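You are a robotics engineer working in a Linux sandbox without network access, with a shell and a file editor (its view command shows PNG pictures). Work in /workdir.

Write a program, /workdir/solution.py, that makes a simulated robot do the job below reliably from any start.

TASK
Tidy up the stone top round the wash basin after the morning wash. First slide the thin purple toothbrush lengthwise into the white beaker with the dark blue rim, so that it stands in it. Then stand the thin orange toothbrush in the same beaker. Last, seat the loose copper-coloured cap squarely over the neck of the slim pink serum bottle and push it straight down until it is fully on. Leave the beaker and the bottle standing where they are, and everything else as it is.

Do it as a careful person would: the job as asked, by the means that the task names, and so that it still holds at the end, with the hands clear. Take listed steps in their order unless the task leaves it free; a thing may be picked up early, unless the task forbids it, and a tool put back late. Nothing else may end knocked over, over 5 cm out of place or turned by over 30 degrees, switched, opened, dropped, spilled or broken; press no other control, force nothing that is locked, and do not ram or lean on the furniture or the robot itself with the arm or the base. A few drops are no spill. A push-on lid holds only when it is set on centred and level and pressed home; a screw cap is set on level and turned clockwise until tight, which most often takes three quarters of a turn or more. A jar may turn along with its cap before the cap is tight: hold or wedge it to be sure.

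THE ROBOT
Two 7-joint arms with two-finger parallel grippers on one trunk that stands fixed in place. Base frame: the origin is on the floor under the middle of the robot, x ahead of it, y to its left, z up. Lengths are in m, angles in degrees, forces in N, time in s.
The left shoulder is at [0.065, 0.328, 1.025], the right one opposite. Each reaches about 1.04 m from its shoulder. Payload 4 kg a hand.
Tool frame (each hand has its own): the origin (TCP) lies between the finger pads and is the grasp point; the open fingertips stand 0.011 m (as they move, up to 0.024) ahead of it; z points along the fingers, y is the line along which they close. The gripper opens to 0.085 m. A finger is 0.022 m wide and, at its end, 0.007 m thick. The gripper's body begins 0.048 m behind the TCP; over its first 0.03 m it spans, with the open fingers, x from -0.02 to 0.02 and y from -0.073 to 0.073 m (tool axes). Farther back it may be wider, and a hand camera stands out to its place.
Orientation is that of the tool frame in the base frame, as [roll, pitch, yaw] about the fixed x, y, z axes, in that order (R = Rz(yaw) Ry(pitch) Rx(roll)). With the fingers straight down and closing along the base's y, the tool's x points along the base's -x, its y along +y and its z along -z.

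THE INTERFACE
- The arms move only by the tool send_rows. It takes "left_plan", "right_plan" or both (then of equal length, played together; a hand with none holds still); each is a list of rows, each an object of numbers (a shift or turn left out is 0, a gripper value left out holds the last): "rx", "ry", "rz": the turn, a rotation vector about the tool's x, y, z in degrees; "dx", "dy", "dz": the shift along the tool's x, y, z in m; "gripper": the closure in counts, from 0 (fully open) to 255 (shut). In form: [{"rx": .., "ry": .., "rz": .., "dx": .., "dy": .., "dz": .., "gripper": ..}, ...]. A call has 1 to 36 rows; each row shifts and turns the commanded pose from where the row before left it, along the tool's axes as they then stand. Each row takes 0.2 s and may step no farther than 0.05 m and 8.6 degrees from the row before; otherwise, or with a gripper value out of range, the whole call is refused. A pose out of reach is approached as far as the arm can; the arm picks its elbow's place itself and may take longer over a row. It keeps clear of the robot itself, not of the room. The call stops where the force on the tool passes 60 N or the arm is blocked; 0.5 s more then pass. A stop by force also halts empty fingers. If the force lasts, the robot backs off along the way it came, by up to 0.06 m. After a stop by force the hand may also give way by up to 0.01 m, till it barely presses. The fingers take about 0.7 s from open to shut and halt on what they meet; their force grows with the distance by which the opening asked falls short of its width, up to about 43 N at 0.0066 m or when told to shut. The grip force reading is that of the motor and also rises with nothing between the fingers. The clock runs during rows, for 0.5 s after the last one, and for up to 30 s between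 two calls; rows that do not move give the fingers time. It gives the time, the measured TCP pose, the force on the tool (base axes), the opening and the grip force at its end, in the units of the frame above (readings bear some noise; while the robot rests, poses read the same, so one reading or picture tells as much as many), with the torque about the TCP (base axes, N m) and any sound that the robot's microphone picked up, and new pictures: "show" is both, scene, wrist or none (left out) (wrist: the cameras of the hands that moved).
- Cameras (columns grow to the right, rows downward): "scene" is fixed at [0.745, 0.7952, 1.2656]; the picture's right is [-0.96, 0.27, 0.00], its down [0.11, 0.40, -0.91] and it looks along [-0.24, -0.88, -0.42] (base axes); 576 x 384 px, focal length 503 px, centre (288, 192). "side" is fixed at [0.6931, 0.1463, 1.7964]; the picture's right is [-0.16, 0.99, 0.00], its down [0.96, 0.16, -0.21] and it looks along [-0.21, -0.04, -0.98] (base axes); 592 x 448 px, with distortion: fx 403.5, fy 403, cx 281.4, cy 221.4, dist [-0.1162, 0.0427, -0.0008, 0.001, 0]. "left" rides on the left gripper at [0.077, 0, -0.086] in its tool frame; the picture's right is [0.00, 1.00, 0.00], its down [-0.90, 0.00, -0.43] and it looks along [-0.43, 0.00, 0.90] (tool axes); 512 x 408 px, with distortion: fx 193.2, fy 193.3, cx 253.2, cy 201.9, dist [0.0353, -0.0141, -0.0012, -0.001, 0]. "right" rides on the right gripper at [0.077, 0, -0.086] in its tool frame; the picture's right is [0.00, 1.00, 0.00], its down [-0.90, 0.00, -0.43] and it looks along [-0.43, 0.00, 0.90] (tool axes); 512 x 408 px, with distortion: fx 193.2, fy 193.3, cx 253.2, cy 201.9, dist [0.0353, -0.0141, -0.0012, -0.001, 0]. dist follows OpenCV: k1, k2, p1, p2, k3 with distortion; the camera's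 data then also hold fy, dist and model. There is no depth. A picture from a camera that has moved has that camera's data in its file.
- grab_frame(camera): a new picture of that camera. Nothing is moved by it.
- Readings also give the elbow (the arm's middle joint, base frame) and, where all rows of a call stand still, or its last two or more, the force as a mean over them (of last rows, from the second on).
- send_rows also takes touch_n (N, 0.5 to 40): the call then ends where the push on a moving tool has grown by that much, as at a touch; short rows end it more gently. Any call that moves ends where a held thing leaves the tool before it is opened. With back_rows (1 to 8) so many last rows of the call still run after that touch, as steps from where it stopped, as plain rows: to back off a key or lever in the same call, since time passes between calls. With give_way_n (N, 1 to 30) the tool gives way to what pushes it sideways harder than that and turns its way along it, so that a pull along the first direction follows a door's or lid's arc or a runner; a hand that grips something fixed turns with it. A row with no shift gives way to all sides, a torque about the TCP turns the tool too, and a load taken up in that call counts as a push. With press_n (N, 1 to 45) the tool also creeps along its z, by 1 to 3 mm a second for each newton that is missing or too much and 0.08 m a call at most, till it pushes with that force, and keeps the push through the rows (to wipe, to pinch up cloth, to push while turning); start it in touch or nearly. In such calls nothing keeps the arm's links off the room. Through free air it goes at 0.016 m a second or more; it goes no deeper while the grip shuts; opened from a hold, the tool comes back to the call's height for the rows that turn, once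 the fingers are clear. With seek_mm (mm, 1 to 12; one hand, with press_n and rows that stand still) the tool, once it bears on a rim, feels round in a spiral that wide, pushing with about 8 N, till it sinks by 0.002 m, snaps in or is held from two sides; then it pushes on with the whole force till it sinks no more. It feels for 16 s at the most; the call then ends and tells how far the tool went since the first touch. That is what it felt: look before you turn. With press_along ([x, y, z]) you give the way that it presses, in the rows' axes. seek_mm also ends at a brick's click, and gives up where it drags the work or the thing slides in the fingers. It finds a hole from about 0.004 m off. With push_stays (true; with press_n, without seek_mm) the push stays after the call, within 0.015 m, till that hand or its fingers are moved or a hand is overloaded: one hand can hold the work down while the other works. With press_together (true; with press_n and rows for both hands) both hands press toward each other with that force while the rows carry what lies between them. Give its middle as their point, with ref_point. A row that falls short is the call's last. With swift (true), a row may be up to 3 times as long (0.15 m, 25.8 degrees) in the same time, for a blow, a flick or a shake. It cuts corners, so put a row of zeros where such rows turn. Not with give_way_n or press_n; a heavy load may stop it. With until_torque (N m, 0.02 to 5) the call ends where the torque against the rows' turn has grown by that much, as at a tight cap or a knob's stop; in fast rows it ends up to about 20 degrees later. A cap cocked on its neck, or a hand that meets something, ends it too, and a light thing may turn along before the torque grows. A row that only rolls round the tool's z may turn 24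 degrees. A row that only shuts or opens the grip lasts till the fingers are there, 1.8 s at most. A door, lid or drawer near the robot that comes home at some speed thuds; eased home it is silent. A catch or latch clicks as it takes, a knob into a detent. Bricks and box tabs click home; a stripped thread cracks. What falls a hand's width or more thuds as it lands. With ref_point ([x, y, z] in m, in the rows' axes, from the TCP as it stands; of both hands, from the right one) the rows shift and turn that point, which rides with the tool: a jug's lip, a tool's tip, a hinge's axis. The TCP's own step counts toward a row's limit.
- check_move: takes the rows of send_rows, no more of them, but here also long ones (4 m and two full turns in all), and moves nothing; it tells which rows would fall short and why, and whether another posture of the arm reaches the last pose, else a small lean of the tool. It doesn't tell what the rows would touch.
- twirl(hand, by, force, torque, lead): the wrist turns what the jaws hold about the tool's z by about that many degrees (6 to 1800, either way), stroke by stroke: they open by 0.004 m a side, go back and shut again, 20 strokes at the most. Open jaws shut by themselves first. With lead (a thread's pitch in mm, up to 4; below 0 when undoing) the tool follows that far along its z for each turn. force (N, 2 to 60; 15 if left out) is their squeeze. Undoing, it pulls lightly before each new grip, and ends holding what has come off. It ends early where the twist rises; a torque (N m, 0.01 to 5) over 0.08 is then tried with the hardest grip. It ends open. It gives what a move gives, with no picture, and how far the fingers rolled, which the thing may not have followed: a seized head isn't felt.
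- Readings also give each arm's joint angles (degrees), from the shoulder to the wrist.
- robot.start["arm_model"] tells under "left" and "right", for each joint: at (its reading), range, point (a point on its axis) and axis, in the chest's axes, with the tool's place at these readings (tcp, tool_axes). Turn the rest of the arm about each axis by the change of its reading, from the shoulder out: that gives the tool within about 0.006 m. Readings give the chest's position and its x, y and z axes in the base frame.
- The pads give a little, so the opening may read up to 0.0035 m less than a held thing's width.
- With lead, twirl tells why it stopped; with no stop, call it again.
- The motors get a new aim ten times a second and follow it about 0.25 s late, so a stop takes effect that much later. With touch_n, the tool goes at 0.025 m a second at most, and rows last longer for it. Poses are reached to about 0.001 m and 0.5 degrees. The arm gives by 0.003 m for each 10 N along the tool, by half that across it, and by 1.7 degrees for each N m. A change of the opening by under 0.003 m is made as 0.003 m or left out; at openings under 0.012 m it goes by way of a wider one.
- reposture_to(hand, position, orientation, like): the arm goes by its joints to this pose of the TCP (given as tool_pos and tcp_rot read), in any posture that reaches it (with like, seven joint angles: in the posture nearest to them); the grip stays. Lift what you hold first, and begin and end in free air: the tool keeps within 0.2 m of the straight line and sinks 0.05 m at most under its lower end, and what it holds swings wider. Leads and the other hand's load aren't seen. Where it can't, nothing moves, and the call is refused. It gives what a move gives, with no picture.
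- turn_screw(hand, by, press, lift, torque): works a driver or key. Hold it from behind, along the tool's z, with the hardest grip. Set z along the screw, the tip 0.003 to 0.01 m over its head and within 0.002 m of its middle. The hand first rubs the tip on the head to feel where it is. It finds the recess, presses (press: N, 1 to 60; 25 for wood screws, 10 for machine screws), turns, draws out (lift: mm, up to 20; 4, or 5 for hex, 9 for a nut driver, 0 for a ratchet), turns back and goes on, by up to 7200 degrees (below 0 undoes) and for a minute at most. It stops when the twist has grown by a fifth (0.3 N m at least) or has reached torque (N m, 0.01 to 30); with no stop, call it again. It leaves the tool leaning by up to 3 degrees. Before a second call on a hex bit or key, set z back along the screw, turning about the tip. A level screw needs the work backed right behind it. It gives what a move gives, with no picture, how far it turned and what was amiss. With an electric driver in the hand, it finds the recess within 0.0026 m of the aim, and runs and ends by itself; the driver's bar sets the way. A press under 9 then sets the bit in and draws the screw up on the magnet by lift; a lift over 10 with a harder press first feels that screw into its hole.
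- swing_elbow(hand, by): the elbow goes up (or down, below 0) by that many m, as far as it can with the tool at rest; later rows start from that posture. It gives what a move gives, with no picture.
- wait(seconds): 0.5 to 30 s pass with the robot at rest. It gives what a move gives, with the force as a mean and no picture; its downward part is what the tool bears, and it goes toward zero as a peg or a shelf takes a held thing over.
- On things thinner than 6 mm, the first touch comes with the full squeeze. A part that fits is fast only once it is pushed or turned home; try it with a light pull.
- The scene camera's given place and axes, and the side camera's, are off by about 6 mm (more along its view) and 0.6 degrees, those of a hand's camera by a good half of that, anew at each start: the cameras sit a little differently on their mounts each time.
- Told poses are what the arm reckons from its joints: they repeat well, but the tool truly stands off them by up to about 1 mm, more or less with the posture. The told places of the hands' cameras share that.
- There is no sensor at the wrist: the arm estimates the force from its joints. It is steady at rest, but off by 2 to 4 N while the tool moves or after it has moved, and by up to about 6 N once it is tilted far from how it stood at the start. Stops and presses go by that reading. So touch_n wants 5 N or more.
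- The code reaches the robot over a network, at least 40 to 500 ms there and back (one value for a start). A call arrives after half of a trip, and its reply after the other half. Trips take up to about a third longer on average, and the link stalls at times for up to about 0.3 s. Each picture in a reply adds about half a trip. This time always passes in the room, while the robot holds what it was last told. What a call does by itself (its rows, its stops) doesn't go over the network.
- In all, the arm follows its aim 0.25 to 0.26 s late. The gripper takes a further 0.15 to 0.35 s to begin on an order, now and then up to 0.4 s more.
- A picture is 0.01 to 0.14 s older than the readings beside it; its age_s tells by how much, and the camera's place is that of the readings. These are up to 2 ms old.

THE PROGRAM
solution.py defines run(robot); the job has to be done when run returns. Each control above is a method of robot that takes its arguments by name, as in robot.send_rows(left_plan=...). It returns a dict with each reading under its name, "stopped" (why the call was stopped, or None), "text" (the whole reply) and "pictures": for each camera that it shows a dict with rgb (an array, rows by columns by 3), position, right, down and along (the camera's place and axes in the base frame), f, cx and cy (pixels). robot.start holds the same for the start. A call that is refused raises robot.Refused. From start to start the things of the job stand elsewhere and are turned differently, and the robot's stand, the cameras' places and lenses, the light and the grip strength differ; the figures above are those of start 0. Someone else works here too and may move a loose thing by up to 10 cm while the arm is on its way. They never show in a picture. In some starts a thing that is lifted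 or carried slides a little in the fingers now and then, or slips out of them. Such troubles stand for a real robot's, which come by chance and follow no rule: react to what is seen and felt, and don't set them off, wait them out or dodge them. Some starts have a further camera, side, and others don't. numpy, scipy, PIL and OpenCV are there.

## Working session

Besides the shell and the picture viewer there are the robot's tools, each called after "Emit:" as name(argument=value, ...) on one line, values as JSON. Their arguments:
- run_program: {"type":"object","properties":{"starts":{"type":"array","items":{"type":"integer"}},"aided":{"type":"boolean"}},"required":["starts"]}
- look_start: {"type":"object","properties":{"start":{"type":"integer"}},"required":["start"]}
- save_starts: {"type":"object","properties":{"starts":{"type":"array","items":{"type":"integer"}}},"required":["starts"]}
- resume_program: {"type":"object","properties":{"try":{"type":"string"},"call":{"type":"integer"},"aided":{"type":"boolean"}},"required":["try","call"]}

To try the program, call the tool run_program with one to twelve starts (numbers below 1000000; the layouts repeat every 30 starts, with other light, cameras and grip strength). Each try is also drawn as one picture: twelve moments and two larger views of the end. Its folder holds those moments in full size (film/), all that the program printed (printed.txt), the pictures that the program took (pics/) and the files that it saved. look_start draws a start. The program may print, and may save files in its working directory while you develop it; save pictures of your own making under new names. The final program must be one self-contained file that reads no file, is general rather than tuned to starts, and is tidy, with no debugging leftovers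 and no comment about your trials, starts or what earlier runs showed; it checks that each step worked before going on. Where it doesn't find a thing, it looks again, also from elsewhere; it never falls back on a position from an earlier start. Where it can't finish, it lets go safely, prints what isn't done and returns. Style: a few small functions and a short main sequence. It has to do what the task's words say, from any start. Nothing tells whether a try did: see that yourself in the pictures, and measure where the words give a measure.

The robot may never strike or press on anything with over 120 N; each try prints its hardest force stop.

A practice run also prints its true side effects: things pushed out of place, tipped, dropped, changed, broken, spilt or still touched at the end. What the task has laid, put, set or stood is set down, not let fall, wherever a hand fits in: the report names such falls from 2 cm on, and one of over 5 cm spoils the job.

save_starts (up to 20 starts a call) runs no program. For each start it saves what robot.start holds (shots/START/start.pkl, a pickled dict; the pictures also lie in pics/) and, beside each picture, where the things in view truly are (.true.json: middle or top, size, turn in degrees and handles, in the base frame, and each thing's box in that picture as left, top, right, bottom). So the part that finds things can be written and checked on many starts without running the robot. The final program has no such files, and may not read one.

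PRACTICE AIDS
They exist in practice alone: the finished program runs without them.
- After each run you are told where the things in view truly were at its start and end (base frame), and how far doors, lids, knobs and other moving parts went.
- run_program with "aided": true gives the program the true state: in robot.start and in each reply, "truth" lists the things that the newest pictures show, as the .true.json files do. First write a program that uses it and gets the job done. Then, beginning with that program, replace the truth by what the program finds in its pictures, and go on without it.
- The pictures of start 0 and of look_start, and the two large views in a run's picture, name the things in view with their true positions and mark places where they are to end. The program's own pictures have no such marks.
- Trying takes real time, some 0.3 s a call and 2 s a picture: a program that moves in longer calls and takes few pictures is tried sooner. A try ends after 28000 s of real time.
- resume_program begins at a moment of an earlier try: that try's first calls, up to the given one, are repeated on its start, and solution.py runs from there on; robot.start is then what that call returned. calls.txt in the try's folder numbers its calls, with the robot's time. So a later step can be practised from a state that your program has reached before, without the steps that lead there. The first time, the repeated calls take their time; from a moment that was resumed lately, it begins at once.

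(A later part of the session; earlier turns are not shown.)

```bash
cd /workdir && sed -n 830,1232p solution.py
```

```text
        """Take in a reply; tell why the call was stopped, if it was."""
        self.reply = reply
        self.room.snapped |= "snap" in (reply.get("heard") or "")
        if self.load is not None and (self.read("opening") < 0.004 or "left the tool" in (reply["stopped"] or "")):
            self.load = None
            raise Setback("it slipped out of the fingers")
        return reply["stopped"]

    def send(self, rows, **options):
        for first in range(0, len(rows), 36):
            if self.note(self.robot.send_rows(**{f"{self.side}_plan": rows[first:first + 36]}, **options)):
                return self.reply["stopped"]

    def move(self, *poses, step=0.025, within=0.015):
        """Go along these poses in straight lines."""
        stopped = self.send(rows_through([self.pose, *poses], step) + [{}, {}])
        if stopped or gap(self.pose, poses[-1])[0] > within:
            raise Setback(stopped or "the arm fell short")

    def feel(self, goal, step=0.004):
        """Go slowly till the goal or till something is touched twice in one place; tell how far short that is."""
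        for _ in range(4):
            start = self.pose
            if not self.send(rows_through([start, goal], step), touch_n=7) or gap(start, self.pose)[0] < 0.003:
                break
        return gap(self.pose, goal)[0]

    def press(self, force):
        self.send([{}] * 7, press_n=force, press_along=(-self.pose[2, :3]).tolist())

    def way_to(self, goal):
        return route(self.side, self.pose, self.read("joint angles")[6], goal, self.spheres(), self.room.posts())

    def travel(self, goal):
        """Go to a pose, over the things that stand in the way, and keep the elbow up."""
        wanted, now = posture(self.side, goal)[0], self.read("joint angles")
        if wanted[5] * now[5] < 0 or abs(wanted[4] - now[4]) > 110 or abs(now[2]) > 60 or abs(now[6]) > 165:
            self.reposture(in_plane(self.side, origin(goal), backwards=wanted[5] < 0))
        self.move(*self.way_to(goal))
        if abs(self.read("joint angles")[2]) > 25:
            self.note(self.robot.swing_elbow(hand=self.side, by=0.2))

    def reposture(self, goal):
        """Rise and go to a pose by the joints; a wrist that is rolled aside with a load is first rolled back."""
        rise, (roll, flex) = excess(HIGH, origin(self.pose)[2]), self.read("joint angles")[4:6]
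        top = reachable(self.side, shifted(self.pose, rise * UP))
        self.move(shifted(self.pose, min(0.06, rise) * UP), top, within=0.1)
        if self.load is not None and abs(roll) > 30:
            self.move(*self.way_to(in_plane(self.side, origin(self.pose), backwards=flex < 0)), within=0.1)
        try:
            self.note(self.robot.reposture_to(
                hand=self.side, position=origin(goal).tolist(), like=posture(self.side, goal)[0].tolist(),
                orientation=Rotation.from_matrix(goal[:3, :3]).as_euler("xyz", degrees=True).tolist()))
        except self.robot.Refused:
            pass

    def park(self):
        """Draw the hand back in front of its shoulder, turned a little towards the counter."""
        yaw = 0.4 * bearing(self.room.middle - shoulder(self.side))
        goal = pointing(at_height(shoulder(self.side) + 0.23 * heading(yaw), 1.13), yaw, 0)
        if gap(self.pose, goal)[0] > 0.04:
            self.travel(goal)

    def grip(self, opening):
        self.load = None
        self.send([{"gripper": int(np.clip(255 - opening * 2950, 0, 255))}])
        return self.read("opening")

    def lift(self):
        """Raise the load, on a slant away from the top's edge as far as there is room."""
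        shifts = np.multiply.outer(np.linspace(0, 0.06, 5), WAYS).reshape(-1, 3)
        way = shifted(self.pose, np.multiply.outer((0.5, 1), HOVER + shifts))
        edge = self.room.edge_distance(apply(way[-1], self.load[:, :3]).mean(-2))
        cost = crowding(clearance(way, self.spheres(), self.room.posts()).min(0)) + strain(self.side, way[-1])
        self.move(way[-1, (cost + 100 * excess(0.075, edge) + 30 * norm(shifts)).argmin()])

    def set_down(self, tool):
        """Lay what is held on the counter, with the tool in this pose, and rise clear of it."""
        self.travel(shifted(tool, HOVER))
        self.move(shifted(tool, 0.4 * HOVER))
        self.feel(tool, step=0.003)
        self.grip(self.read("opening") + 0.025)
        self.move(shifted(self.pose, HOVER))

    def look(self):
        view = picture(self.robot, self.side)
        view.eye = apply(self.pose, [self.mount])[0]
        return view

    def look_round(self, target, count=3, askew_to=None):
        """Look at the target past the fingers from one easy pose after another, if need be askew to an axis."""
        yaw, tilt, distance, across = choices(range(-60, 61, 15), range(0, 66, 5), (0.25, 0.3, 0.38), (-0.3, 0.3))
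        T = pointing((0, 0, 0), bearing(target - shoulder(self.side)) + yaw, tilt)
        sight = self.mount + distance[:, None] * (np.outer(across, [0, 1, 0]) + [-0.2, 0, 1])
        T = shifted(T, target - apply(T, sight[:, None])[:, 0])
        back = unit(apply(T, [self.mount])[:, 0] - target)
        rolled = excess(np.abs(posture(self.side, T)[0][:, 4]), 45)  # this would swing the elbow out
        cost = (strain(self.side, T) + ((tilt - 15) / 30) ** 2 + (yaw / 40) ** 2 + 10 * distance + rolled / 4
                + crowding(clearance(T, self.spheres(), self.room.posts() + [TOP_POST]) - 0.02))
        if askew_to is not None:
            ray = np.c_[np.outer(np.linspace(0.04, 0.2, 9), [1, 0, 0]), np.full(9, 0.01)]
            hidden = clearance(brush_pose(target, back), ray, self.room.posts(without=["cap"])) < 0
            cost += 20 * np.abs(np.abs(back @ askew_to) - 0.7) + 8 * hidden - 8
        for _ in range(count):
            goal, way = cheapest(zip(cost, T, back))
            self.travel(goal)
            yield self.look()
            cost += 50 * excess(back @ way, 0.9)


def picture(robot, camera):
    return View(robot.grab_frame(camera=camera)["pictures"][camera])


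def take_turn(arms, side):
    """The arm of this side, with the other one out of its way."""
    for arm in arms.values():
        if arm.side != side:
            arm.park()
    return arms[side]


def nearest(arms, point):
    return take_turn(arms, min(SIDES, key=lambda side: norm(point - shoulder(side))))


# ---------------------------------------------------------------- looking and taking

def survey(arms, room, attempt):
    """Look over the whole top and find the things; after a setback from more places, and into the beaker too."""
    arm, ahead, views = nearest(arms, room.middle), bearing(room.middle), []
    centre = at_height(room.middle - (0.24 - 0.02 * (attempt % 3)) * heading(ahead), HIGH)
    for aside, turn in [(-0.12, -30), (0.12, 30)] * (attempt > 0) + [(-0.15, 0), (0, 0), (0.15, 0)]:
        arm.travel(reachable(arm.side, pointing(centre + aside * heading(ahead + 90), ahead + turn, 35)))
        views.append(arm.look())
    room.views += views
    if not room.map_top():
        raise Setback("the stone top and its basin are not in view")
    for name in ["beaker"] if room.capped else ROUND:
        if not locate(name, views, room, room.top):
            raise Setback(f"the {name} is not in view")
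    if room.cap_handled_at and not room.capped:
        inspect_fallen_cap(nearest(arms, room.place("cap")), room, views)
    if attempt:
        inspect_beaker(nearest(arms, room.place("beaker")), room, BRUSHES)
    for colour in BRUSHES:
        if colour not in room.standing and not locate(colour, views, room, room.top):
            raise Setback(f"the {colour} brush is not in view")


def look_again(arm, room, name):
    """Find a thing anew near its last place, in a close picture; tell how far it is from there."""
    before = room.things[name]
    if not locate(name, [arm.look()], room, room.around(name)):
        return np.inf
    distance, angle = gap(before, room.things[name])
    return max(distance, angle / 700)


def inspect_beaker(arm, room, colours):
    """Find the beaker anew and see which of these brushes stand in it; if one is missed, look from elsewhere."""
    found, seen = False, set()
    for view in arm.look_round(room.place("beaker") + BEAKER_HEIGHT * UP):
        if locate("beaker", [view], room, room.around("beaker")):
            found = True
            seen |= {colour for colour in set(colours) - seen if find_standing(colour, view, room)}
            if seen >= room.standing:
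                break
    if not found:
        raise Setback("the beaker is not where it was")
    room.standing, lost = seen, room.standing - seen
    if lost:
        raise Setback(f"the {min(lost)} brush does not stand in the beaker")


def inspect_fallen_cap(arm, room, views):
    """Look aslant at one end of the cap, to see how it lies and where its mouth is."""
    cap = room.things["cap"]
    close = list(arm.look_round(apply(cap, [CAP_HEIGHT / 2 * UP])[0], count=2, askew_to=cap[:3, 2]))
    if not locate("cap", views + close, room, room.around("cap")):
        raise Setback("the cap is not in view")
    cap = room.things["cap"]
    room.things["cap"] = max(cap, turned_over(cap), key=lambda way: sum(mouth_match(view, way) for view in close))


def reach_for(arm, room, name, grip):
    """Bring the open fingers down round a thing; if it has been moved, rise again and tell so."""
    arm.travel(shifted(room.things[name] @ grip, HOVER))
    moved = look_again(arm, room, name)
    if moved < 0.025:
        tool = room.things[name] @ grip
        slack = 0.012 * (room.place(name)[2] < COUNTER - 0.03)  # the bowl's depth is felt
        arm.move(shifted(tool, 0.5 * HOVER))
        short = arm.feel(shifted(tool, -slack * UP))
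        if look_again(arm, room, name) < 0.012 + 4 * slack and short < 0.005 + 2 * slack:
            return True
        arm.move(shifted(arm.pose, HOVER))
        moved = look_again(arm, room, name)
    if moved == np.inf:
        raise Setback(f"{name}: no longer in view")
    return False


def pick_up(arms, room, name):
    """Lift a thing off the counter, following it if it has been moved; give the arm and the plan."""
    for _ in range(4):
        side, grip, spot = plan_brush(name, room) if name in BRUSHES else plan_cap(room)
        width = 2 * HANDLE_RADIUS if name in BRUSHES else CAP_HEIGHT if abs(grip[2, 1]) > 0.7 else 2 * CAP_RADIUS
        arm, opening = take_turn(arms, side), max(width + PLAY, BRUSH_OPENING)
        arm.grip(opening)
        room.failed_grips.append(room.things[name] @ grip)
        if reach_for(arm, room, name, grip):
            break
    else:
        raise Setback(f"{name}: the hand does not get down to it")
    if abs(arm.grip(0) - width) > 0.005:
        arm.grip(opening)
        raise Setback(f"{name}: the fingers missed it")
    room.failed_grips.pop()
    inside = [[0, 0, CAP_HEIGHT / 2]] if name == "cap" else np.outer(np.linspace(0, BRUSH_LENGTH, 7), [1, 0, 0])
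    arm.load = np.c_[apply(np.linalg.inv(grip), inside), np.full(len(inside), width / 2 + 0.013)]
    arm.taken_at = arm.pose
    if name == "cap":
        room.cap_handled_at.append(room.place(name))
    del room.things[name]
    arm.lift()
    return arm, grip, spot


def take(arms, room, name):
    """Get a thing into a grip that serves for the job, if need be after setting it down in a handier pose."""
    for _ in range(4):
        arm, grip, spot = pick_up(arms, room, name)
        if spot is None:
            return arm, grip
        arm.set_down(spot @ grip)
        room.things[name] = spot
        if name == "cap":
            room.cap_handled_at.append(room.place(name))
            inspect_fallen_cap(arm, room, [])
    raise Setback(f"{name}: no hand gets a grip that serves")


# ---------------------------------------------------------------- the brushes

def line_up(arm, room, colour, grip):
    """Hold the brush over the beaker, in line with its way in, allowing for any turn between the pads."""
    stand = None
    for _ in range(4):
        stands, costs = plan_insertion(arm.side, grip[None], room, stand)
        stand = cheapest([(costs[0], stands[0])])[0]
        arm.travel(shifted(stand @ grip, 0.15 * stand[:3, 0]))
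        turn = find_turn(colour, picture(arm.robot, "scene"), arm.pose, grip)
        grip = turned_grip(grip, turn)
        if abs(turn) < 4:
            return stand, grip
    raise Setback("the brush keeps turning in the fingers")


def slide_in(arm, room, colour, grip):
    """Slide the held brush lengthwise into the beaker, till its tail is felt to rest on the floor; give its pose."""
    inspect_beaker(arm, room, room.standing)
    before = picture(arm.robot, "scene")
    stand, grip = line_up(arm, room, colour, grip)
    tool, axis = stand @ grip, stand[:3, 0]
    arm.move(shifted(tool, 0.135 * axis), step=0.01)
    arm.feel(shifted(tool, 0.025 * axis), step=0.005)
    short = arm.feel(shifted(tool, -0.02 * axis), step=0.002)
    if not 0.003 < short < 0.035 or has_moved("beaker", (before, picture(arm.robot, "scene")), room):
        arm.move(shifted(tool, 0.15 * axis), step=0.01)
        raise Setback("the brush does not come to rest in the beaker")
    return stand


def stand_brush(arms, room, colour):
    arm, grip = take(arms, room, colour)
    room.things[colour] = slide_in(arm, room, colour, grip)
    arm.grip(BRUSH_OPENING)
    arm.move(withdrawn(arm.pose), step=0.008)
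    room.standing.add(colour)
    inspect_beaker(arm, room, room.standing)


# ---------------------------------------------------------------- the cap

def sight_neck(arm, room, tilt):
    """From just short of the bottle, find its neck; give the tool pose that holds the cap fully on it."""
    for _ in range(3):
        seat, bottle = cheapest(seat_options(arm.side, tilt, room))[0], room.place("bottle")
        arm.travel(shifted(seat, 0.05 * UP - (0.06 + 0.0003 * abs(tilt - 20)) * np.cross(UP, seat[:3, 1])))
        if look_again(arm, room, "bottle") < 0.012:
            return shifted(seat, room.place("bottle") - bottle)
    raise Setback("the bottle is not where it was")


def slip_on(arm, seat):
    """Lower the cap over the neck; where it lands on top, lift it and try a little off, first the way it can slide."""
    clear = (BOTTLE_HEIGHT - SHOULDER_HEIGHT + 0.007) * UP
    hops = product((0, 0.003, -0.003, 0.006, -0.006), (0, 0.003, -0.003))
    for ahead, aside in sorted(hops, key=lambda hop: abs(hop[0]) + 2.5 * abs(hop[1])):
        aim = shifted(seat, ahead * np.cross(UP, seat[:3, 1]) + aside * seat[:3, 1])
        arm.move(shifted(aim, clear), step=0.008)
        short = arm.feel(shifted(aim, -0.01 * UP), step=0.002)
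        if 0.002 < short < 0.02:
            return
        arm.move(shifted(aim, clear), step=0.008)
        if short < 0.02:
            break
    raise Setback("the cap does not find the neck")


def push_home(arm, room):
    """Push straight down, harder each time, till the cap snaps on or the fingers slide; then ease off."""
    start = origin(arm.pose)[2]
    for force in (15, 25, 35, 45):
        arm.press(force)
        if room.snapped or origin(arm.pose)[2] < start - 0.008:
            break
    arm.press(6)


def seat_cap(arms, room):
    arm, grip = take(arms, room, "cap")
    seat = sight_neck(arm, room, tilt=np.degrees(np.arcsin(grip[2, 0])))
    slip_on(arm, seat)
    arm.load, room.capped = None, True
    room.things["cap"] = shifted(room.things["bottle"], SHOULDER_HEIGHT * UP)
    push_home(arm, room)
    arm.grip(CAP_OPENING)
    arm.move(shifted(seat, 0.06 * UP), step=0.01)


def inspect_cap(arm, room):
    """See that the cap sits on the bottle, and where."""
    for view in arm.look_round(room.place("cap") + CAP_HEIGHT * UP):
        if locate("cap", [view], room, room.around("bottle", 0.03)):
            return
    raise Setback("the cap is not on the bottle")


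def press_cap(arms, room):
    """Where the grip was too weak for it, push the cap home with the shut fingertips on its top."""
    seat, side = cheapest([(cost + (tilt / 30) ** 2, T, side) for side, tilt in product(SIDES, range(0, 66, 5))
                           for cost, T in seat_options(side, tilt, room)])
    arm = take_turn(arms, side)
    arm.grip(0)
    tip = apply(seat, [[-0.011 * (seat[2, 0] > 0.01), 0, FINGERTIP]])[0]
    tool = shifted(seat, room.place("cap") + CAP_HEIGHT * UP - tip)
    arm.travel(shifted(tool, 0.02 * UP))
    if arm.feel(shifted(tool, -0.01 * UP), step=0.002) > 0.002:
        push_home(arm, room)
    arm.move(shifted(arm.pose, 0.05 * UP), step=0.01)
    if not room.snapped:
        raise Setback("the cap did not snap on")


# ---------------------------------------------------------------- the job

def let_go(arms):
    """Put back what a hand still holds."""
    for arm in arms.values():
        if arm.load is not None:
            arm.set_down(arm.taken_at)


def tidy_up(arms, room, attempt):
    """Do, in order, whatever is still to be done."""
    let_go(arms)
    survey(arms, room, attempt)
    for colour in BRUSHES:
        if colour not in room.standing:
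            stand_brush(arms, room, colour)
    if not room.capped:
        seat_cap(arms, room)
    inspect_cap(nearest(arms, room.place("bottle")), room)
    if not room.snapped:
        press_cap(arms, room)
    inspect_beaker(nearest(arms, room.place("beaker")), room, BRUSHES)


def stand_clear(arms):
    let_go(arms)
    for arm in arms.values():
        arm.park()


def succeeds(robot, step, *arguments):
    try:
        step(*arguments)
        return True
    except (Setback, robot.Refused) as trouble:
        print(f"Setback: {trouble}")
        return False


def run(robot):
    room = Room(robot.start["pictures"])
    arms = {side: Arm(robot, side, room) for side in SIDES}
    done = any(succeeds(robot, tidy_up, arms, room, attempt) for attempt in range(10))
    clear = any(succeeds(robot, stand_clear, arms) for _ in range(3))
    steps = {f"{colour} brush into the beaker": colour in room.standing for colour in BRUSHES}
    steps.update({"cap onto the bottle": room.snapped, "last check": done, "hands clear": clear})
    print("Done." if all(steps.values()) else "Not done: " + ", ".join(step for step in steps if not steps[step]))
```

Emit:
run_program(starts=[200])

```text
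start 200: the program ran to its end; ended at 230 s after 86 calls; force stops 0; side effects: none; picture: runs/035_start200/film.png
truly, at the start (base frame, m): toothbrush middle [0.572, -0.045, 0.812], turned 99.0 degrees; white beaker top [0.822, 0.179, 0.808], turned 48.0 degrees; toothbrush middle [0.566, -0.279, 0.812], turned 108.0 degrees; serum bottle middle [0.849, 0.049, 0.871], turned -17.0 degrees; serum cap middle [0.69, 0.161, 0.831], turned -90.0 degrees
truly, at the end (base frame, m): toothbrush middle [0.839, 0.17, 0.887], turned -11.0 degrees; white beaker top [0.822, 0.179, 0.808], turned 48.0 degrees; toothbrush middle [0.84, 0.181, 0.887], turned -10.0 degrees; serum bottle middle [0.851, 0.048, 0.871], turned -17.0 degrees
truly, parts that move: switch box cover turns from 0 (shut) to 120 (open) degrees: -0 at the start, -0 to -0 on the way, -0 at the end; basin tap lever turns from 0 (shut) to 25 (open) degrees: -0 at the start, -0 to -0 on the way, -0 at the end
Done.
```

```bash
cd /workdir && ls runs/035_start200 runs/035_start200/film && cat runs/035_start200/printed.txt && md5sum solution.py
```

```text
runs/035_start200:
calls.txt
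film
film.png
pics
printed.txt
solution.py

runs/035_start200/film:
00_0s.png
01_26s.png
02_53s.png
03_65s.png
04_84s.png
05_99s.png
06_124s.png
07_140s.png
08_152s.png
09_171s.png
10_204s.png
11_230s.png
Done.
ac670854b0b064e51d58e8c04c3a5c7c  solution.py
```

View /workdir/runs/035_start200/film.png

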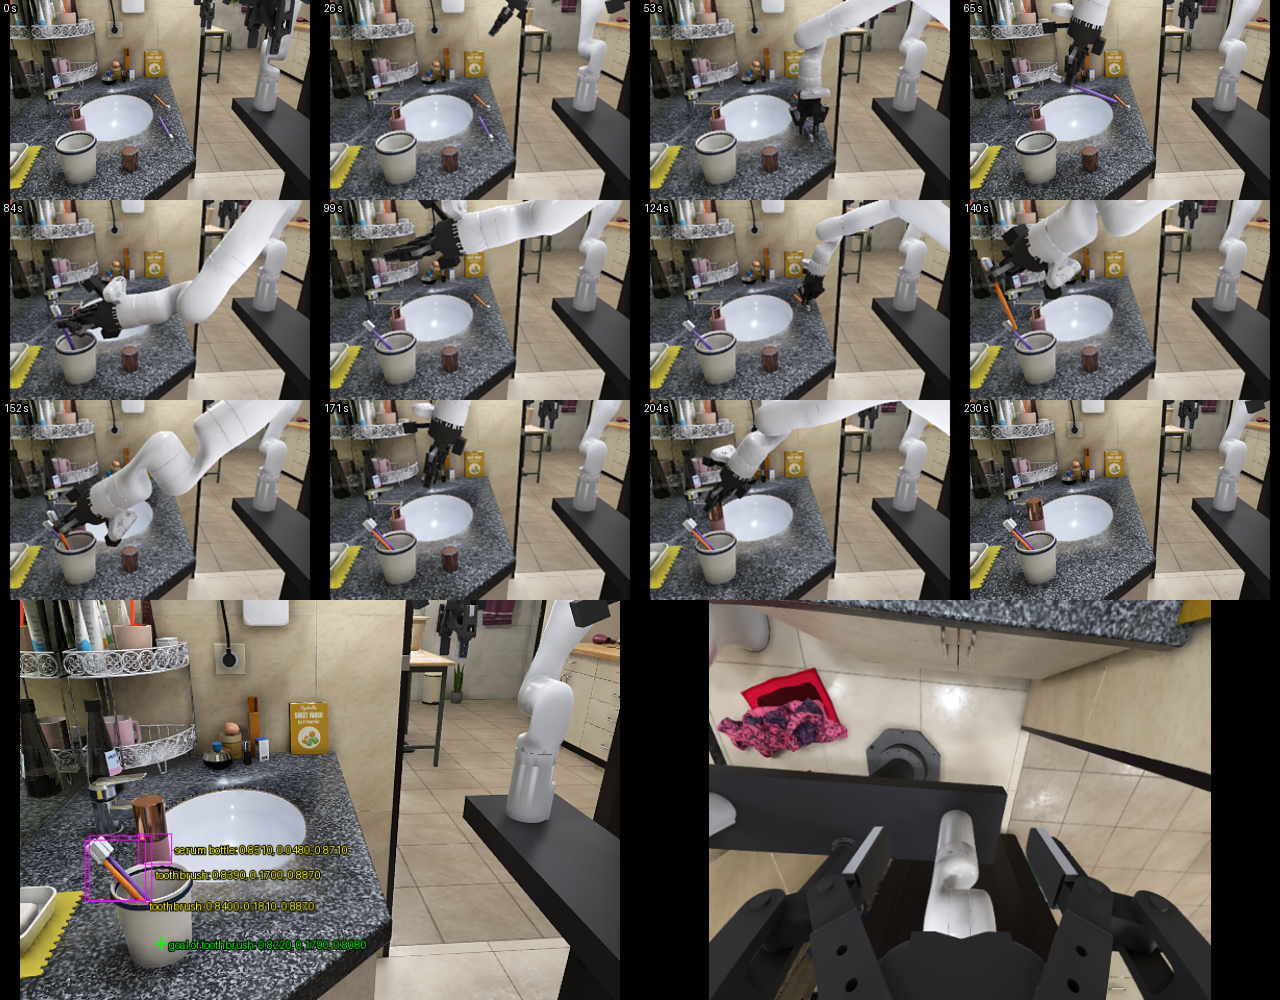

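Emit:
run_program(starts=[201,202,203,204,205,206,207,208,209,210,211,212])

```text
start 201: the program ran to its end; ended at 275 s after 105 calls; force stops 0; side effects: none; picture: runs/036_start201/film.png
truly, at the start (base frame, m): toothbrush middle [0.572, 0.136, 0.812], turned 112.0 degrees; white beaker top [0.863, 0.306, 0.808], turned -141.0 degrees; toothbrush middle [0.597, -0.41, 0.812], turned -162.0 degrees; serum bottle middle [0.667, 0.146, 0.871], turned 172.0 degrees; serum cap middle [0.69, 0.217, 0.831], turned -90.0 degrees
truly, at the end (base frame, m): toothbrush middle [0.882, 0.306, 0.887], turned 20.0 degrees; white beaker top [0.863, 0.306, 0.808], turned -141.0 degrees; toothbrush middle [0.877, 0.319, 0.887], turned 23.0 degrees; serum bottle middle [0.667, 0.146, 0.871], turned 172.0 degrees; serum cap middle [0.667, 0.146, 0.937], turned -40.0 degrees
truly, parts that move: switch box cover turns from 0 (shut) to 120 (open) degrees: -0 at the start, -0 to -0 on the way, -0 at the end; vanity left door turns from 0 (shut) to 100 (open) degrees: 0 at the start, 0 to 0 on the way, 0 at the end; basin tap lever turns from 0 (shut) to 25 (open) degrees: -0 at the start, -0 to -0 on the way, -0 at the end
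Done.

start 202: the program ran to its end; ended at 210 s after 87 calls; force stops 0; side effects: none; picture: runs/036_start202/film.png
truly, at the start (base frame, m): toothbrush middle [0.546, -0.094, 0.812], turned 97.0 degrees; white beaker top [0.887, 0.199, 0.808], turned 178.0 degrees; toothbrush middle [0.571, -0.344, 0.812], turned -117.0 degrees; serum bottle middle [0.768, 0.25, 0.871], turned -112.0 degrees; serum cap middle [0.69, 0.16, 0.831], turned -90.0 degrees
truly, at the end (base frame, m): toothbrush middle [0.905, 0.211, 0.887], turned 42.0 degrees; white beaker top [0.889, 0.201, 0.808], turned 177.0 degrees; toothbrush middle [0.863, 0.194, 0.885], turned -134.0 degrees; serum bottle middle [0.765, 0.25, 0.871], turned -111.0 degrees
truly, parts that move: switch box cover turns from 0 (shut) to 120 (open) degrees: -0 at the start, -0 to -0 on the way, -0 at the end; vanity left door turns from 0 (shut) to 100 (open) degrees: 0 at the start, 0 to 0 on the way, 0 at the end; basin tap lever turns from 0 (shut) to 25 (open) degrees: -0 at the start, -0 to -0 on the way, -0 at the end
Done.

start 203: the program ran to its end; ended at 200 s after 86 calls; force stops 0; side effects: none; picture: runs/036_start203/film.png
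truly, at the start (base frame, m): toothbrush middle [0.551, -0.168, 0.812], turned -118.0 degrees; white beaker top [0.812, 0.172, 0.808], turned -143.0 degrees; toothbrush middle [0.604, -0.354, 0.812], turned -99.0 degrees; serum bottle middle [0.772, 0.291, 0.871], turned 68.0 degrees; serum cap middle [0.69, 0.203, 0.831], turned -90.0 degrees
truly, at the end (base frame, m): toothbrush middle [0.832, 0.166, 0.885], turned -4.0 degrees; white beaker top [0.812, 0.172, 0.808], turned -143.0 degrees; toothbrush middle [0.83, 0.181, 0.888], turned -2.0 degrees; serum bottle middle [0.771, 0.291, 0.871], turned 68.0 degrees
truly, parts that move: switch box cover turns from 0 (shut) to 120 (open) degrees: -0 at the start, -0 to -0 on the way, -0 at the end; vanity left door turns from 0 (shut) to 100 (open) degrees: 0 at the start, 0 to 0 on the way, 0 at the end; vanity right door turns from 0 (shut) to 84 (open) degrees: 0 at the start, 0 to 0 on the way, 0 at the end; basin tap lever turns from 0 (shut) to 25 (open) degrees: -0 at the start, -0 to -0 on the way, -0 at the end; shampoo pump slides from 0 (shut) to 14 (open) mm: -0 at the start, -0 to -0 on the way, -0 at the end; cream cleaner bottle lid turns from 0 (shut) to 150 (open) degrees: -0 at the start, -0 to -0 on the way, -0 at the end
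Done.

start 204: the program ran to its end; ended at 620 s after 262 calls; force stops 0; side effects: none; picture: runs/036_start204/film.png
truly, at the start (base frame, m): toothbrush middle [0.272, -0.519, 0.812], turned 54.0 degrees; white beaker top [0.766, -0.418, 0.808], turned -161.0 degrees; toothbrush middle [0.179, -0.725, 0.812], turned -128.0 degrees; serum bottle middle [0.569, -0.439, 0.871], turned -23.0 degrees; serum cap middle [0.643, -0.404, 0.831], turned -135.0 degrees
truly, at the end (base frame, m): toothbrush middle [0.782, -0.423, 0.887], turned -12.0 degrees; white beaker top [0.765, -0.418, 0.808], turned -161.0 degrees; toothbrush middle [0.784, -0.413, 0.888], turned -12.0 degrees; serum bottle middle [0.568, -0.439, 0.871], turned -23.0 degrees; serum cap middle [0.568, -0.439, 0.937], turned 170.0 degrees
truly, parts that move: switch box cover turns from 0 (shut) to 120 (open) degrees: -0 at the start, -0 to -0 on the way, -0 at the end; vanity left door turns from 0 (shut) to 100 (open) degrees: 0 at the start, 0 to 0 on the way, 0 at the end; basin tap lever turns from 0 (shut) to 25 (open) degrees: -0 at the start, -0 to -0 on the way, -0 at the end; vanity right door turns from 0 (shut) to 84 (open) degrees: 0 at the start, 0 to 0 on the way, 0 at the end
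Setback: it slipped out of the fingers
Setback: the brush does not come to rest in the beaker
Setback: it slipped out of the fingers
Setback: it slipped out of the fingers
Setback: it slipped out of the fingers
Setback: the brush does not come to rest in the beaker
Done.

start 205: the program ran to its end; ended at 232 s after 93 calls; force stops 0; side effects: none; picture: runs/036_start205/film.png
truly, at the start (base frame, m): toothbrush middle [0.559, 0.142, 0.812], turned -87.0 degrees; white beaker top [0.754, 0.242, 0.808], turned -105.0 degrees; toothbrush middle [0.556, -0.102, 0.812], turned -77.0 degrees; serum bottle middle [0.671, 0.128, 0.871], turned -104.0 degrees; serum cap middle [0.647, 0.25, 0.831], turned -90.0 degrees; toothbrush beaker middle [0.754, 0.242, 0.857], turned -105.0 degrees
truly, at the end (base frame, m): toothbrush middle [0.773, 0.242, 0.887], turned 12.0 degrees; white beaker top [0.755, 0.242, 0.808], turned -106.0 degrees; toothbrush middle [0.773, 0.254, 0.886], turned 16.0 degrees; serum bottle middle [0.673, 0.127, 0.871], turned -104.0 degrees
truly, parts that move: switch box cover turns from 0 (shut) to 120 (open) degrees: -0 at the start, -0 to -0 on the way, -0 at the end; vanity left door turns from 0 (shut) to 100 (open) degrees: 0 at the start, 0 to 0 on the way, 0 at the end; basin tap lever turns from 0 (shut) to 25 (open) degrees: -0 at the start, -0 to -0 on the way, -0 at the end
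Done.

start 206: the program ran to its end; ended at 248 s after 109 calls; force stops 0; side effects: none; picture: runs/036_start206/film.png
truly, at the start (base frame, m): toothbrush middle [0.63, 0.063, 0.812], turned -78.0 degrees; white beaker top [0.833, 0.272, 0.808], turned 11.0 degrees; toothbrush middle [0.611, -0.248, 0.812], turned 31.0 degrees; serum bottle middle [0.741, 0.157, 0.871], turned -115.0 degrees; serum cap middle [0.74, 0.263, 0.831], turned -90.0 degrees
truly, at the end (base frame, m): toothbrush middle [0.851, 0.274, 0.886], turned 8.0 degrees; white beaker top [0.834, 0.272, 0.808], turned 10.0 degrees; toothbrush middle [0.85, 0.284, 0.888], turned 8.0 degrees; serum bottle middle [0.741, 0.157, 0.871], turned -115.0 degrees
truly, parts that move: basin tap lever turns from 0 (shut) to 25 (open) degrees: -0 at the start, -0 to -0 on the way, -0 at the end; vanity left door turns from 0 (shut) to 100 (open) degrees: 0 at the start, 0 to 0 on the way, 0 at the end
Done.

start 207: the program ran to its end; ended at 445 s after 192 calls; force stops 0; side effects: none; picture: runs/036_start207/film.png
truly, at the start (base frame, m): toothbrush middle [0.569, -0.032, 0.812], turned 69.0 degrees; white beaker top [0.793, 0.156, 0.808], turned -154.0 degrees; toothbrush middle [0.558, -0.466, 0.812], turned -101.0 degrees; serum bottle middle [0.67, 0.096, 0.871], turned -90.0 degrees; serum cap middle [0.69, 0.196, 0.831], turned -90.0 degrees; toothbrush beaker middle [0.793, 0.156, 0.857], turned -154.0 degrees
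truly, at the end (base frame, m): toothbrush middle [0.814, 0.148, 0.885], turned 3.0 degrees; white beaker top [0.793, 0.156, 0.808], turned -154.0 degrees; toothbrush middle [0.815, 0.165, 0.883], turned 7.0 degrees; serum bottle middle [0.672, 0.095, 0.871], turned -90.0 degrees
truly, parts that move: switch box cover turns from 0 (shut) to 120 (open) degrees: -0 at the start, -0 to -0 on the way, -0 at the end; basin tap lever turns from 0 (shut) to 25 (open) degrees: -0 at the start, -0 to -0 on the way, -0 at the end
Setback: it slipped out of the fingers
Setback: it slipped out of the fingers
Setback: it slipped out of the fingers
Done.

start 208: the program ran to its end; ended at 216 s after 88 calls; force stops 0; side effects: none; picture: runs/036_start208/film.png
truly, at the start (base frame, m): toothbrush middle [0.58, -0.011, 0.812], turned 81.0 degrees; white beaker top [0.804, 0.198, 0.808], turned 139.0 degrees; toothbrush middle [0.551, -0.315, 0.812], turned 62.0 degrees; serum bottle middle [0.706, 0.319, 0.871], turned -60.0 degrees; serum cap middle [0.69, 0.205, 0.831], turned -90.0 degrees
truly, at the end (base frame, m): toothbrush middle [0.821, 0.194, 0.887], turned -27.0 degrees; white beaker top [0.804, 0.198, 0.808], turned 140.0 degrees; toothbrush middle [0.815, 0.177, 0.887], turned -29.0 degrees; serum bottle middle [0.707, 0.319, 0.871], turned -60.0 degrees
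truly, parts that move: switch box cover turns from 0 (shut) to 120 (open) degrees: -0 at the start, -0 to -0 on the way, -0 at the end; basin tap lever turns from 0 (shut) to 25 (open) degrees: -0 at the start, -0 to -0 on the way, -0 at the end; shampoo pump slides from 0 (shut) to 14 (open) mm: -0 at the start, -0 to -0 on the way, -0 at the end
Done.

start 209: the program ran to its end; ended at 339 s after 132 calls; force stops 0; side effects: none; picture: runs/036_start209/film.png
truly, at the start (base frame, m): toothbrush middle [0.53, -0.057, 0.812], turned -97.0 degrees; white beaker top [0.897, 0.238, 0.808], turned -176.0 degrees; toothbrush middle [0.501, -0.331, 0.812], turned -90.0 degrees; serum bottle middle [0.71, 0.101, 0.871], turned 78.0 degrees; serum cap middle [0.69, 0.213, 0.831], turned -90.0 degrees
truly, at the end (base frame, m): toothbrush middle [0.916, 0.229, 0.887], turned -43.0 degrees; white beaker top [0.901, 0.238, 0.808], turned -175.0 degrees; toothbrush middle [0.877, 0.227, 0.885], turned 178.0 degrees; serum bottle middle [0.71, 0.101, 0.871], turned 78.0 degrees
truly, parts that move: switch box cover turns from 0 (shut) to 120 (open) degrees: -0 at the start, -0 to -0 on the way, -0 at the end; vanity left door turns from 0 (shut) to 100 (open) degrees: 0 at the start, 0 to 0 on the way, 0 at the end; basin tap lever turns from 0 (shut) to 25 (open) degrees: -0 at the start, -0 to -0 on the way, -0 at the end
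Setback: it slipped out of the fingers
Done.

start 210: the program ran to its end; ended at 215 s after 95 calls; force stops 0; side effects: none; picture: runs/036_start210/film.png
truly, at the start (base frame, m): toothbrush middle [0.625, 0.152, 0.812], turned -2.0 degrees; white beaker top [0.801, 0.227, 0.808], turned -81.0 degrees; toothbrush middle [0.509, -0.111, 0.812], turned -96.0 degrees; serum bottle middle [0.678, 0.222, 0.871], turned -158.0 degrees; serum cap middle [0.651, 0.3, 0.831], turned -90.0 degrees
truly, at the end (base frame, m): toothbrush middle [0.817, 0.218, 0.888], turned -12.0 degrees; white beaker top [0.801, 0.227, 0.808], turned -81.0 degrees; toothbrush middle [0.82, 0.232, 0.888], turned -12.0 degrees; serum bottle middle [0.68, 0.222, 0.871], turned -158.0 degrees; serum cap middle [0.68, 0.222, 0.937], turned -80.0 degrees
truly, parts that move: switch box cover turns from 0 (shut) to 120 (open) degrees: -0 at the start, -0 to -0 on the way, -0 at the end; basin tap lever turns from 0 (shut) to 25 (open) degrees: -0 at the start, -0 to -0 on the way, -0 at the end; vanity left door turns from 0 (shut) to 100 (open) degrees: 0 at the start, 0 to 0 on the way, 0 at the end; vanity right door turns from 0 (shut) to 84 (open) degrees: 0 at the start, 0 to 0 on the way, 0 at the end
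Done.

start 211: the program ran to its end; ended at 202 s after 84 calls; force stops 0; side effects: none; picture: runs/036_start211/film.png
truly, at the start (base frame, m): toothbrush middle [0.54, -0.014, 0.812], turned -58.0 degrees; white beaker top [0.788, 0.286, 0.808], turned -64.0 degrees; toothbrush middle [0.597, -0.382, 0.812], turned -84.0 degrees; serum bottle middle [0.758, 0.125, 0.871], turned 165.0 degrees; serum cap middle [0.667, 0.25, 0.831], turned -90.0 degrees
truly, at the end (base frame, m): toothbrush middle [0.805, 0.288, 0.886], turned 5.0 degrees; white beaker top [0.787, 0.286, 0.808], turned -65.0 degrees; toothbrush middle [0.807, 0.278, 0.889], turned 5.0 degrees; serum bottle middle [0.758, 0.125, 0.871], turned 166.0 degrees
truly, parts that move: switch box cover turns from 0 (shut) to 120 (open) degrees: -0 at the start, -0 to -0 on the way, -0 at the end; basin tap lever turns from 0 (shut) to 25 (open) degrees: -0 at the start, -0 to -0 on the way, -0 at the end; vanity left door turns from 0 (shut) to 100 (open) degrees: 0 at the start, 0 to 0 on the way, 0 at the end; vanity right door turns from 0 (shut) to 84 (open) degrees: 0 at the start, 0 to 0 on the way, 0 at the end
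Done.

start 212: the program ran to its end; ended at 197 s after 86 calls; force stops 0; side effects: none; picture: runs/036_start212/film.png
truly, at the start (base frame, m): toothbrush middle [0.452, 0.435, 0.812], turned -47.0 degrees; white beaker top [0.493, 0.784, 0.808], turned 165.0 degrees; toothbrush middle [0.561, 0.275, 0.812], turned 133.0 degrees; serum bottle middle [0.417, 0.607, 0.871], turned -23.0 degrees; serum cap middle [0.368, 0.678, 0.831], turned -45.0 degrees; toothbrush beaker middle [0.493, 0.784, 0.857], turned 165.0 degrees
truly, at the end (base frame, m): toothbrush middle [0.51, 0.79, 0.887], turned 36.0 degrees; white beaker top [0.492, 0.784, 0.808], turned 165.0 degrees; toothbrush middle [0.503, 0.798, 0.887], turned 37.0 degrees; serum bottle middle [0.417, 0.607, 0.871], turned -23.0 degrees; serum cap middle [0.417, 0.607, 0.937], turned -8.0 degrees
truly, parts that move: basin tap lever turns from 0 (shut) to 25 (open) degrees: -0 at the start, -0 to -0 on the way, -0 at the end; vanity left door turns from 0 (shut) to 100 (open) degrees: 0 at the start, 0 to 0 on the way, 0 at the end
Done.
```

```bash
cd /workdir && cp solution.py tmp/solution_final_036.py && python3 - <<'E'
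from PIL import Image, ImageDraw
import glob
ims=[]
for s in range(201,213):
    f=sorted(glob.glob(f'runs/036_start{s}/film/11_*.png'))[0]
    im=Image.open(f).convert('RGB'); 
    ImageDraw.Draw(im).text((5,5),str(s),fill=(255,255,0))
    ims.append(im)
print(ims[0].size)
w,h=ims[0].size
W=Image.new('RGB',(w*3,h*4))
for i,im in enumerate(ims): W.paste(im,((i%3)*w,(i//3)*h))
W.save('tmp/ends036.png'); print(W.size)
E
```

```text
(640, 400)
(1920, 1600)
```

View /workdir/runs/036_start204/film.png

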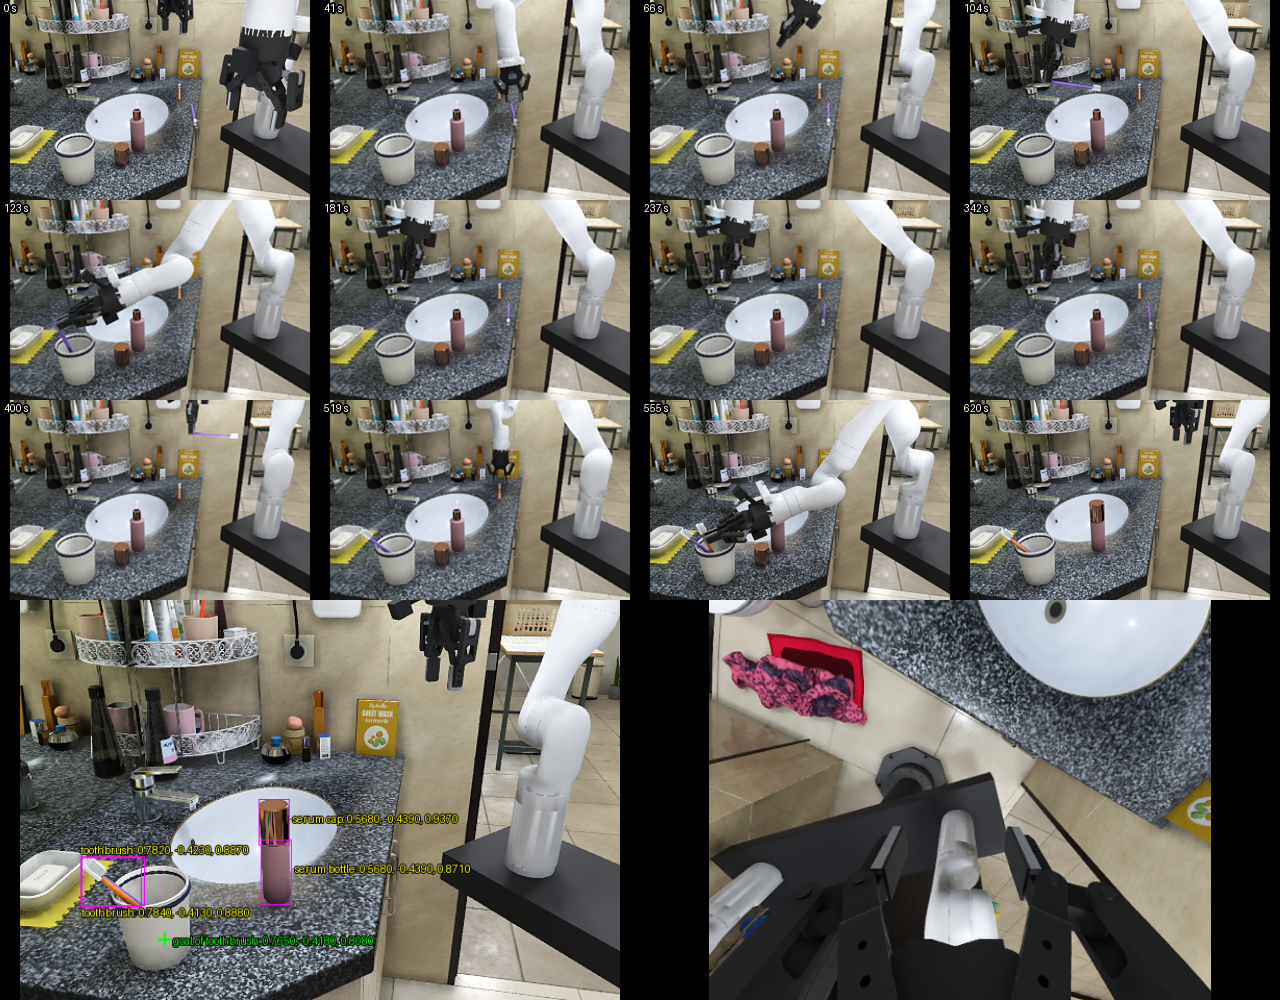

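```bash
cd /workdir && sed -n 1,75p runs/036_start204/calls.txt | cut -c1-260; ls runs/036_start204/pics | head -80
```

```text
1 7.3 s send_rows
2 8.4 s send_rows
3 16.5 s reposture_to
4 18.6 s send_rows
5 18.7 s grab_frame
6 21.0 s send_rows
7 21.9 s swing_elbow
8 22.0 s grab_frame
9 24.3 s send_rows
10 26.9 s swing_elbow
11 26.9 s grab_frame
12 36.0 s send_rows
13 41.0 s send_rows
14 41.0 s grab_frame
15 42.7 s send_rows
16 45.0 s send_rows
17 45.1 s grab_frame
18 46.7 s send_rows
19 48.1 s send_rows
20 54.1 s send_rows
21 54.1 s grab_frame
22 57.5 s send_rows
23 57.5 s grab_frame
24 60.9 s send_rows
25 60.9 s grab_frame
26 63.3 s send_rows
27 63.3 s grab_frame
28 65.8 s send_rows
29 65.9 s grab_frame
30 79.5 s send_rows
31 80.7 s swing_elbow
32 80.8 s grab_frame
33 85.4 s send_rows
34 90.5 s send_rows
35 90.6 s grab_frame
36 92.2 s send_rows
37 94.6 s send_rows
38 94.7 s grab_frame
39 96.3 s send_rows
40 98.1 s send_rows
41 103.3 s send_rows
42 103.4 s grab_frame
43 103.7 s grab_frame
44 105.5 s send_rows
45 112.7 s reposture_to
46 114.3 s send_rows
47 114.4 s grab_frame
48 116.0 s send_rows
49 116.0 s grab_frame
50 117.7 s send_rows
51 123.3 s send_rows
52 124.7 s send_rows
53 126.5 s send_rows
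54 129.9 s send_rows
55 131.3 s send_rows
56 137.0 s reposture_to
57 140.6 s send_rows
58 142.0 s send_rows
59 144.9 s send_rows
60 145.7 s send_rows
61 147.2 s send_rows
62 148.8 s send_rows
63 152.0 s send_rows
64 152.1 s grab_frame
65 155.4 s send_rows
66 155.5 s grab_frame
67 158.8 s send_rows
68 158.9 s grab_frame
69 161.4 s send_rows
70 161.5 s grab_frame
71 163.9 s send_rows
72 163.9 s grab_frame
73 181.0 s send_rows
74 182.2 s swing_elbow
75 182.3 s grab_frame
000_left.json
000_left.png
000_right.json
000_right.png
000_scene.json
000_scene.png
000_side.json
000_side.png
007_right.json
007_right.png
011_right.json
011_right.png
014_right.json
014_right.png
019_right.json
019_right.png
023_right.json
023_right.png
029_right.json
029_right.png
031_right.json
031_right.png
034_right.json
034_right.png
036_right.json
036_right.png
038_right.json
038_right.png
043_right.json
043_right.png
048_right.json
048_right.png
051_right.json
051_right.png
057_right.json
057_right.png
058_scene.json
058_scene.png
063_scene.json
063_scene.png
065_scene.json
065_scene.png
084_right.json
084_right.png
087_right.json
087_right.png
089_right.json
089_right.png
091_right.json
091_right.png
094_right.json
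094_right.png
098_right.json
098_right.png
103_right.json
103_right.png
106_right.json
106_right.png
111_right.json
111_right.png
113_right.json
113_right.png
115_right.json
115_right.png
117_right.json
117_right.png
121_right.json
121_right.png
125_right.json
125_right.png
130_right.json
130_right.png
133_right.json
133_right.png
137_right.json
137_right.png
140_right.json
140_right.png
142_right.json
142_right.png
```

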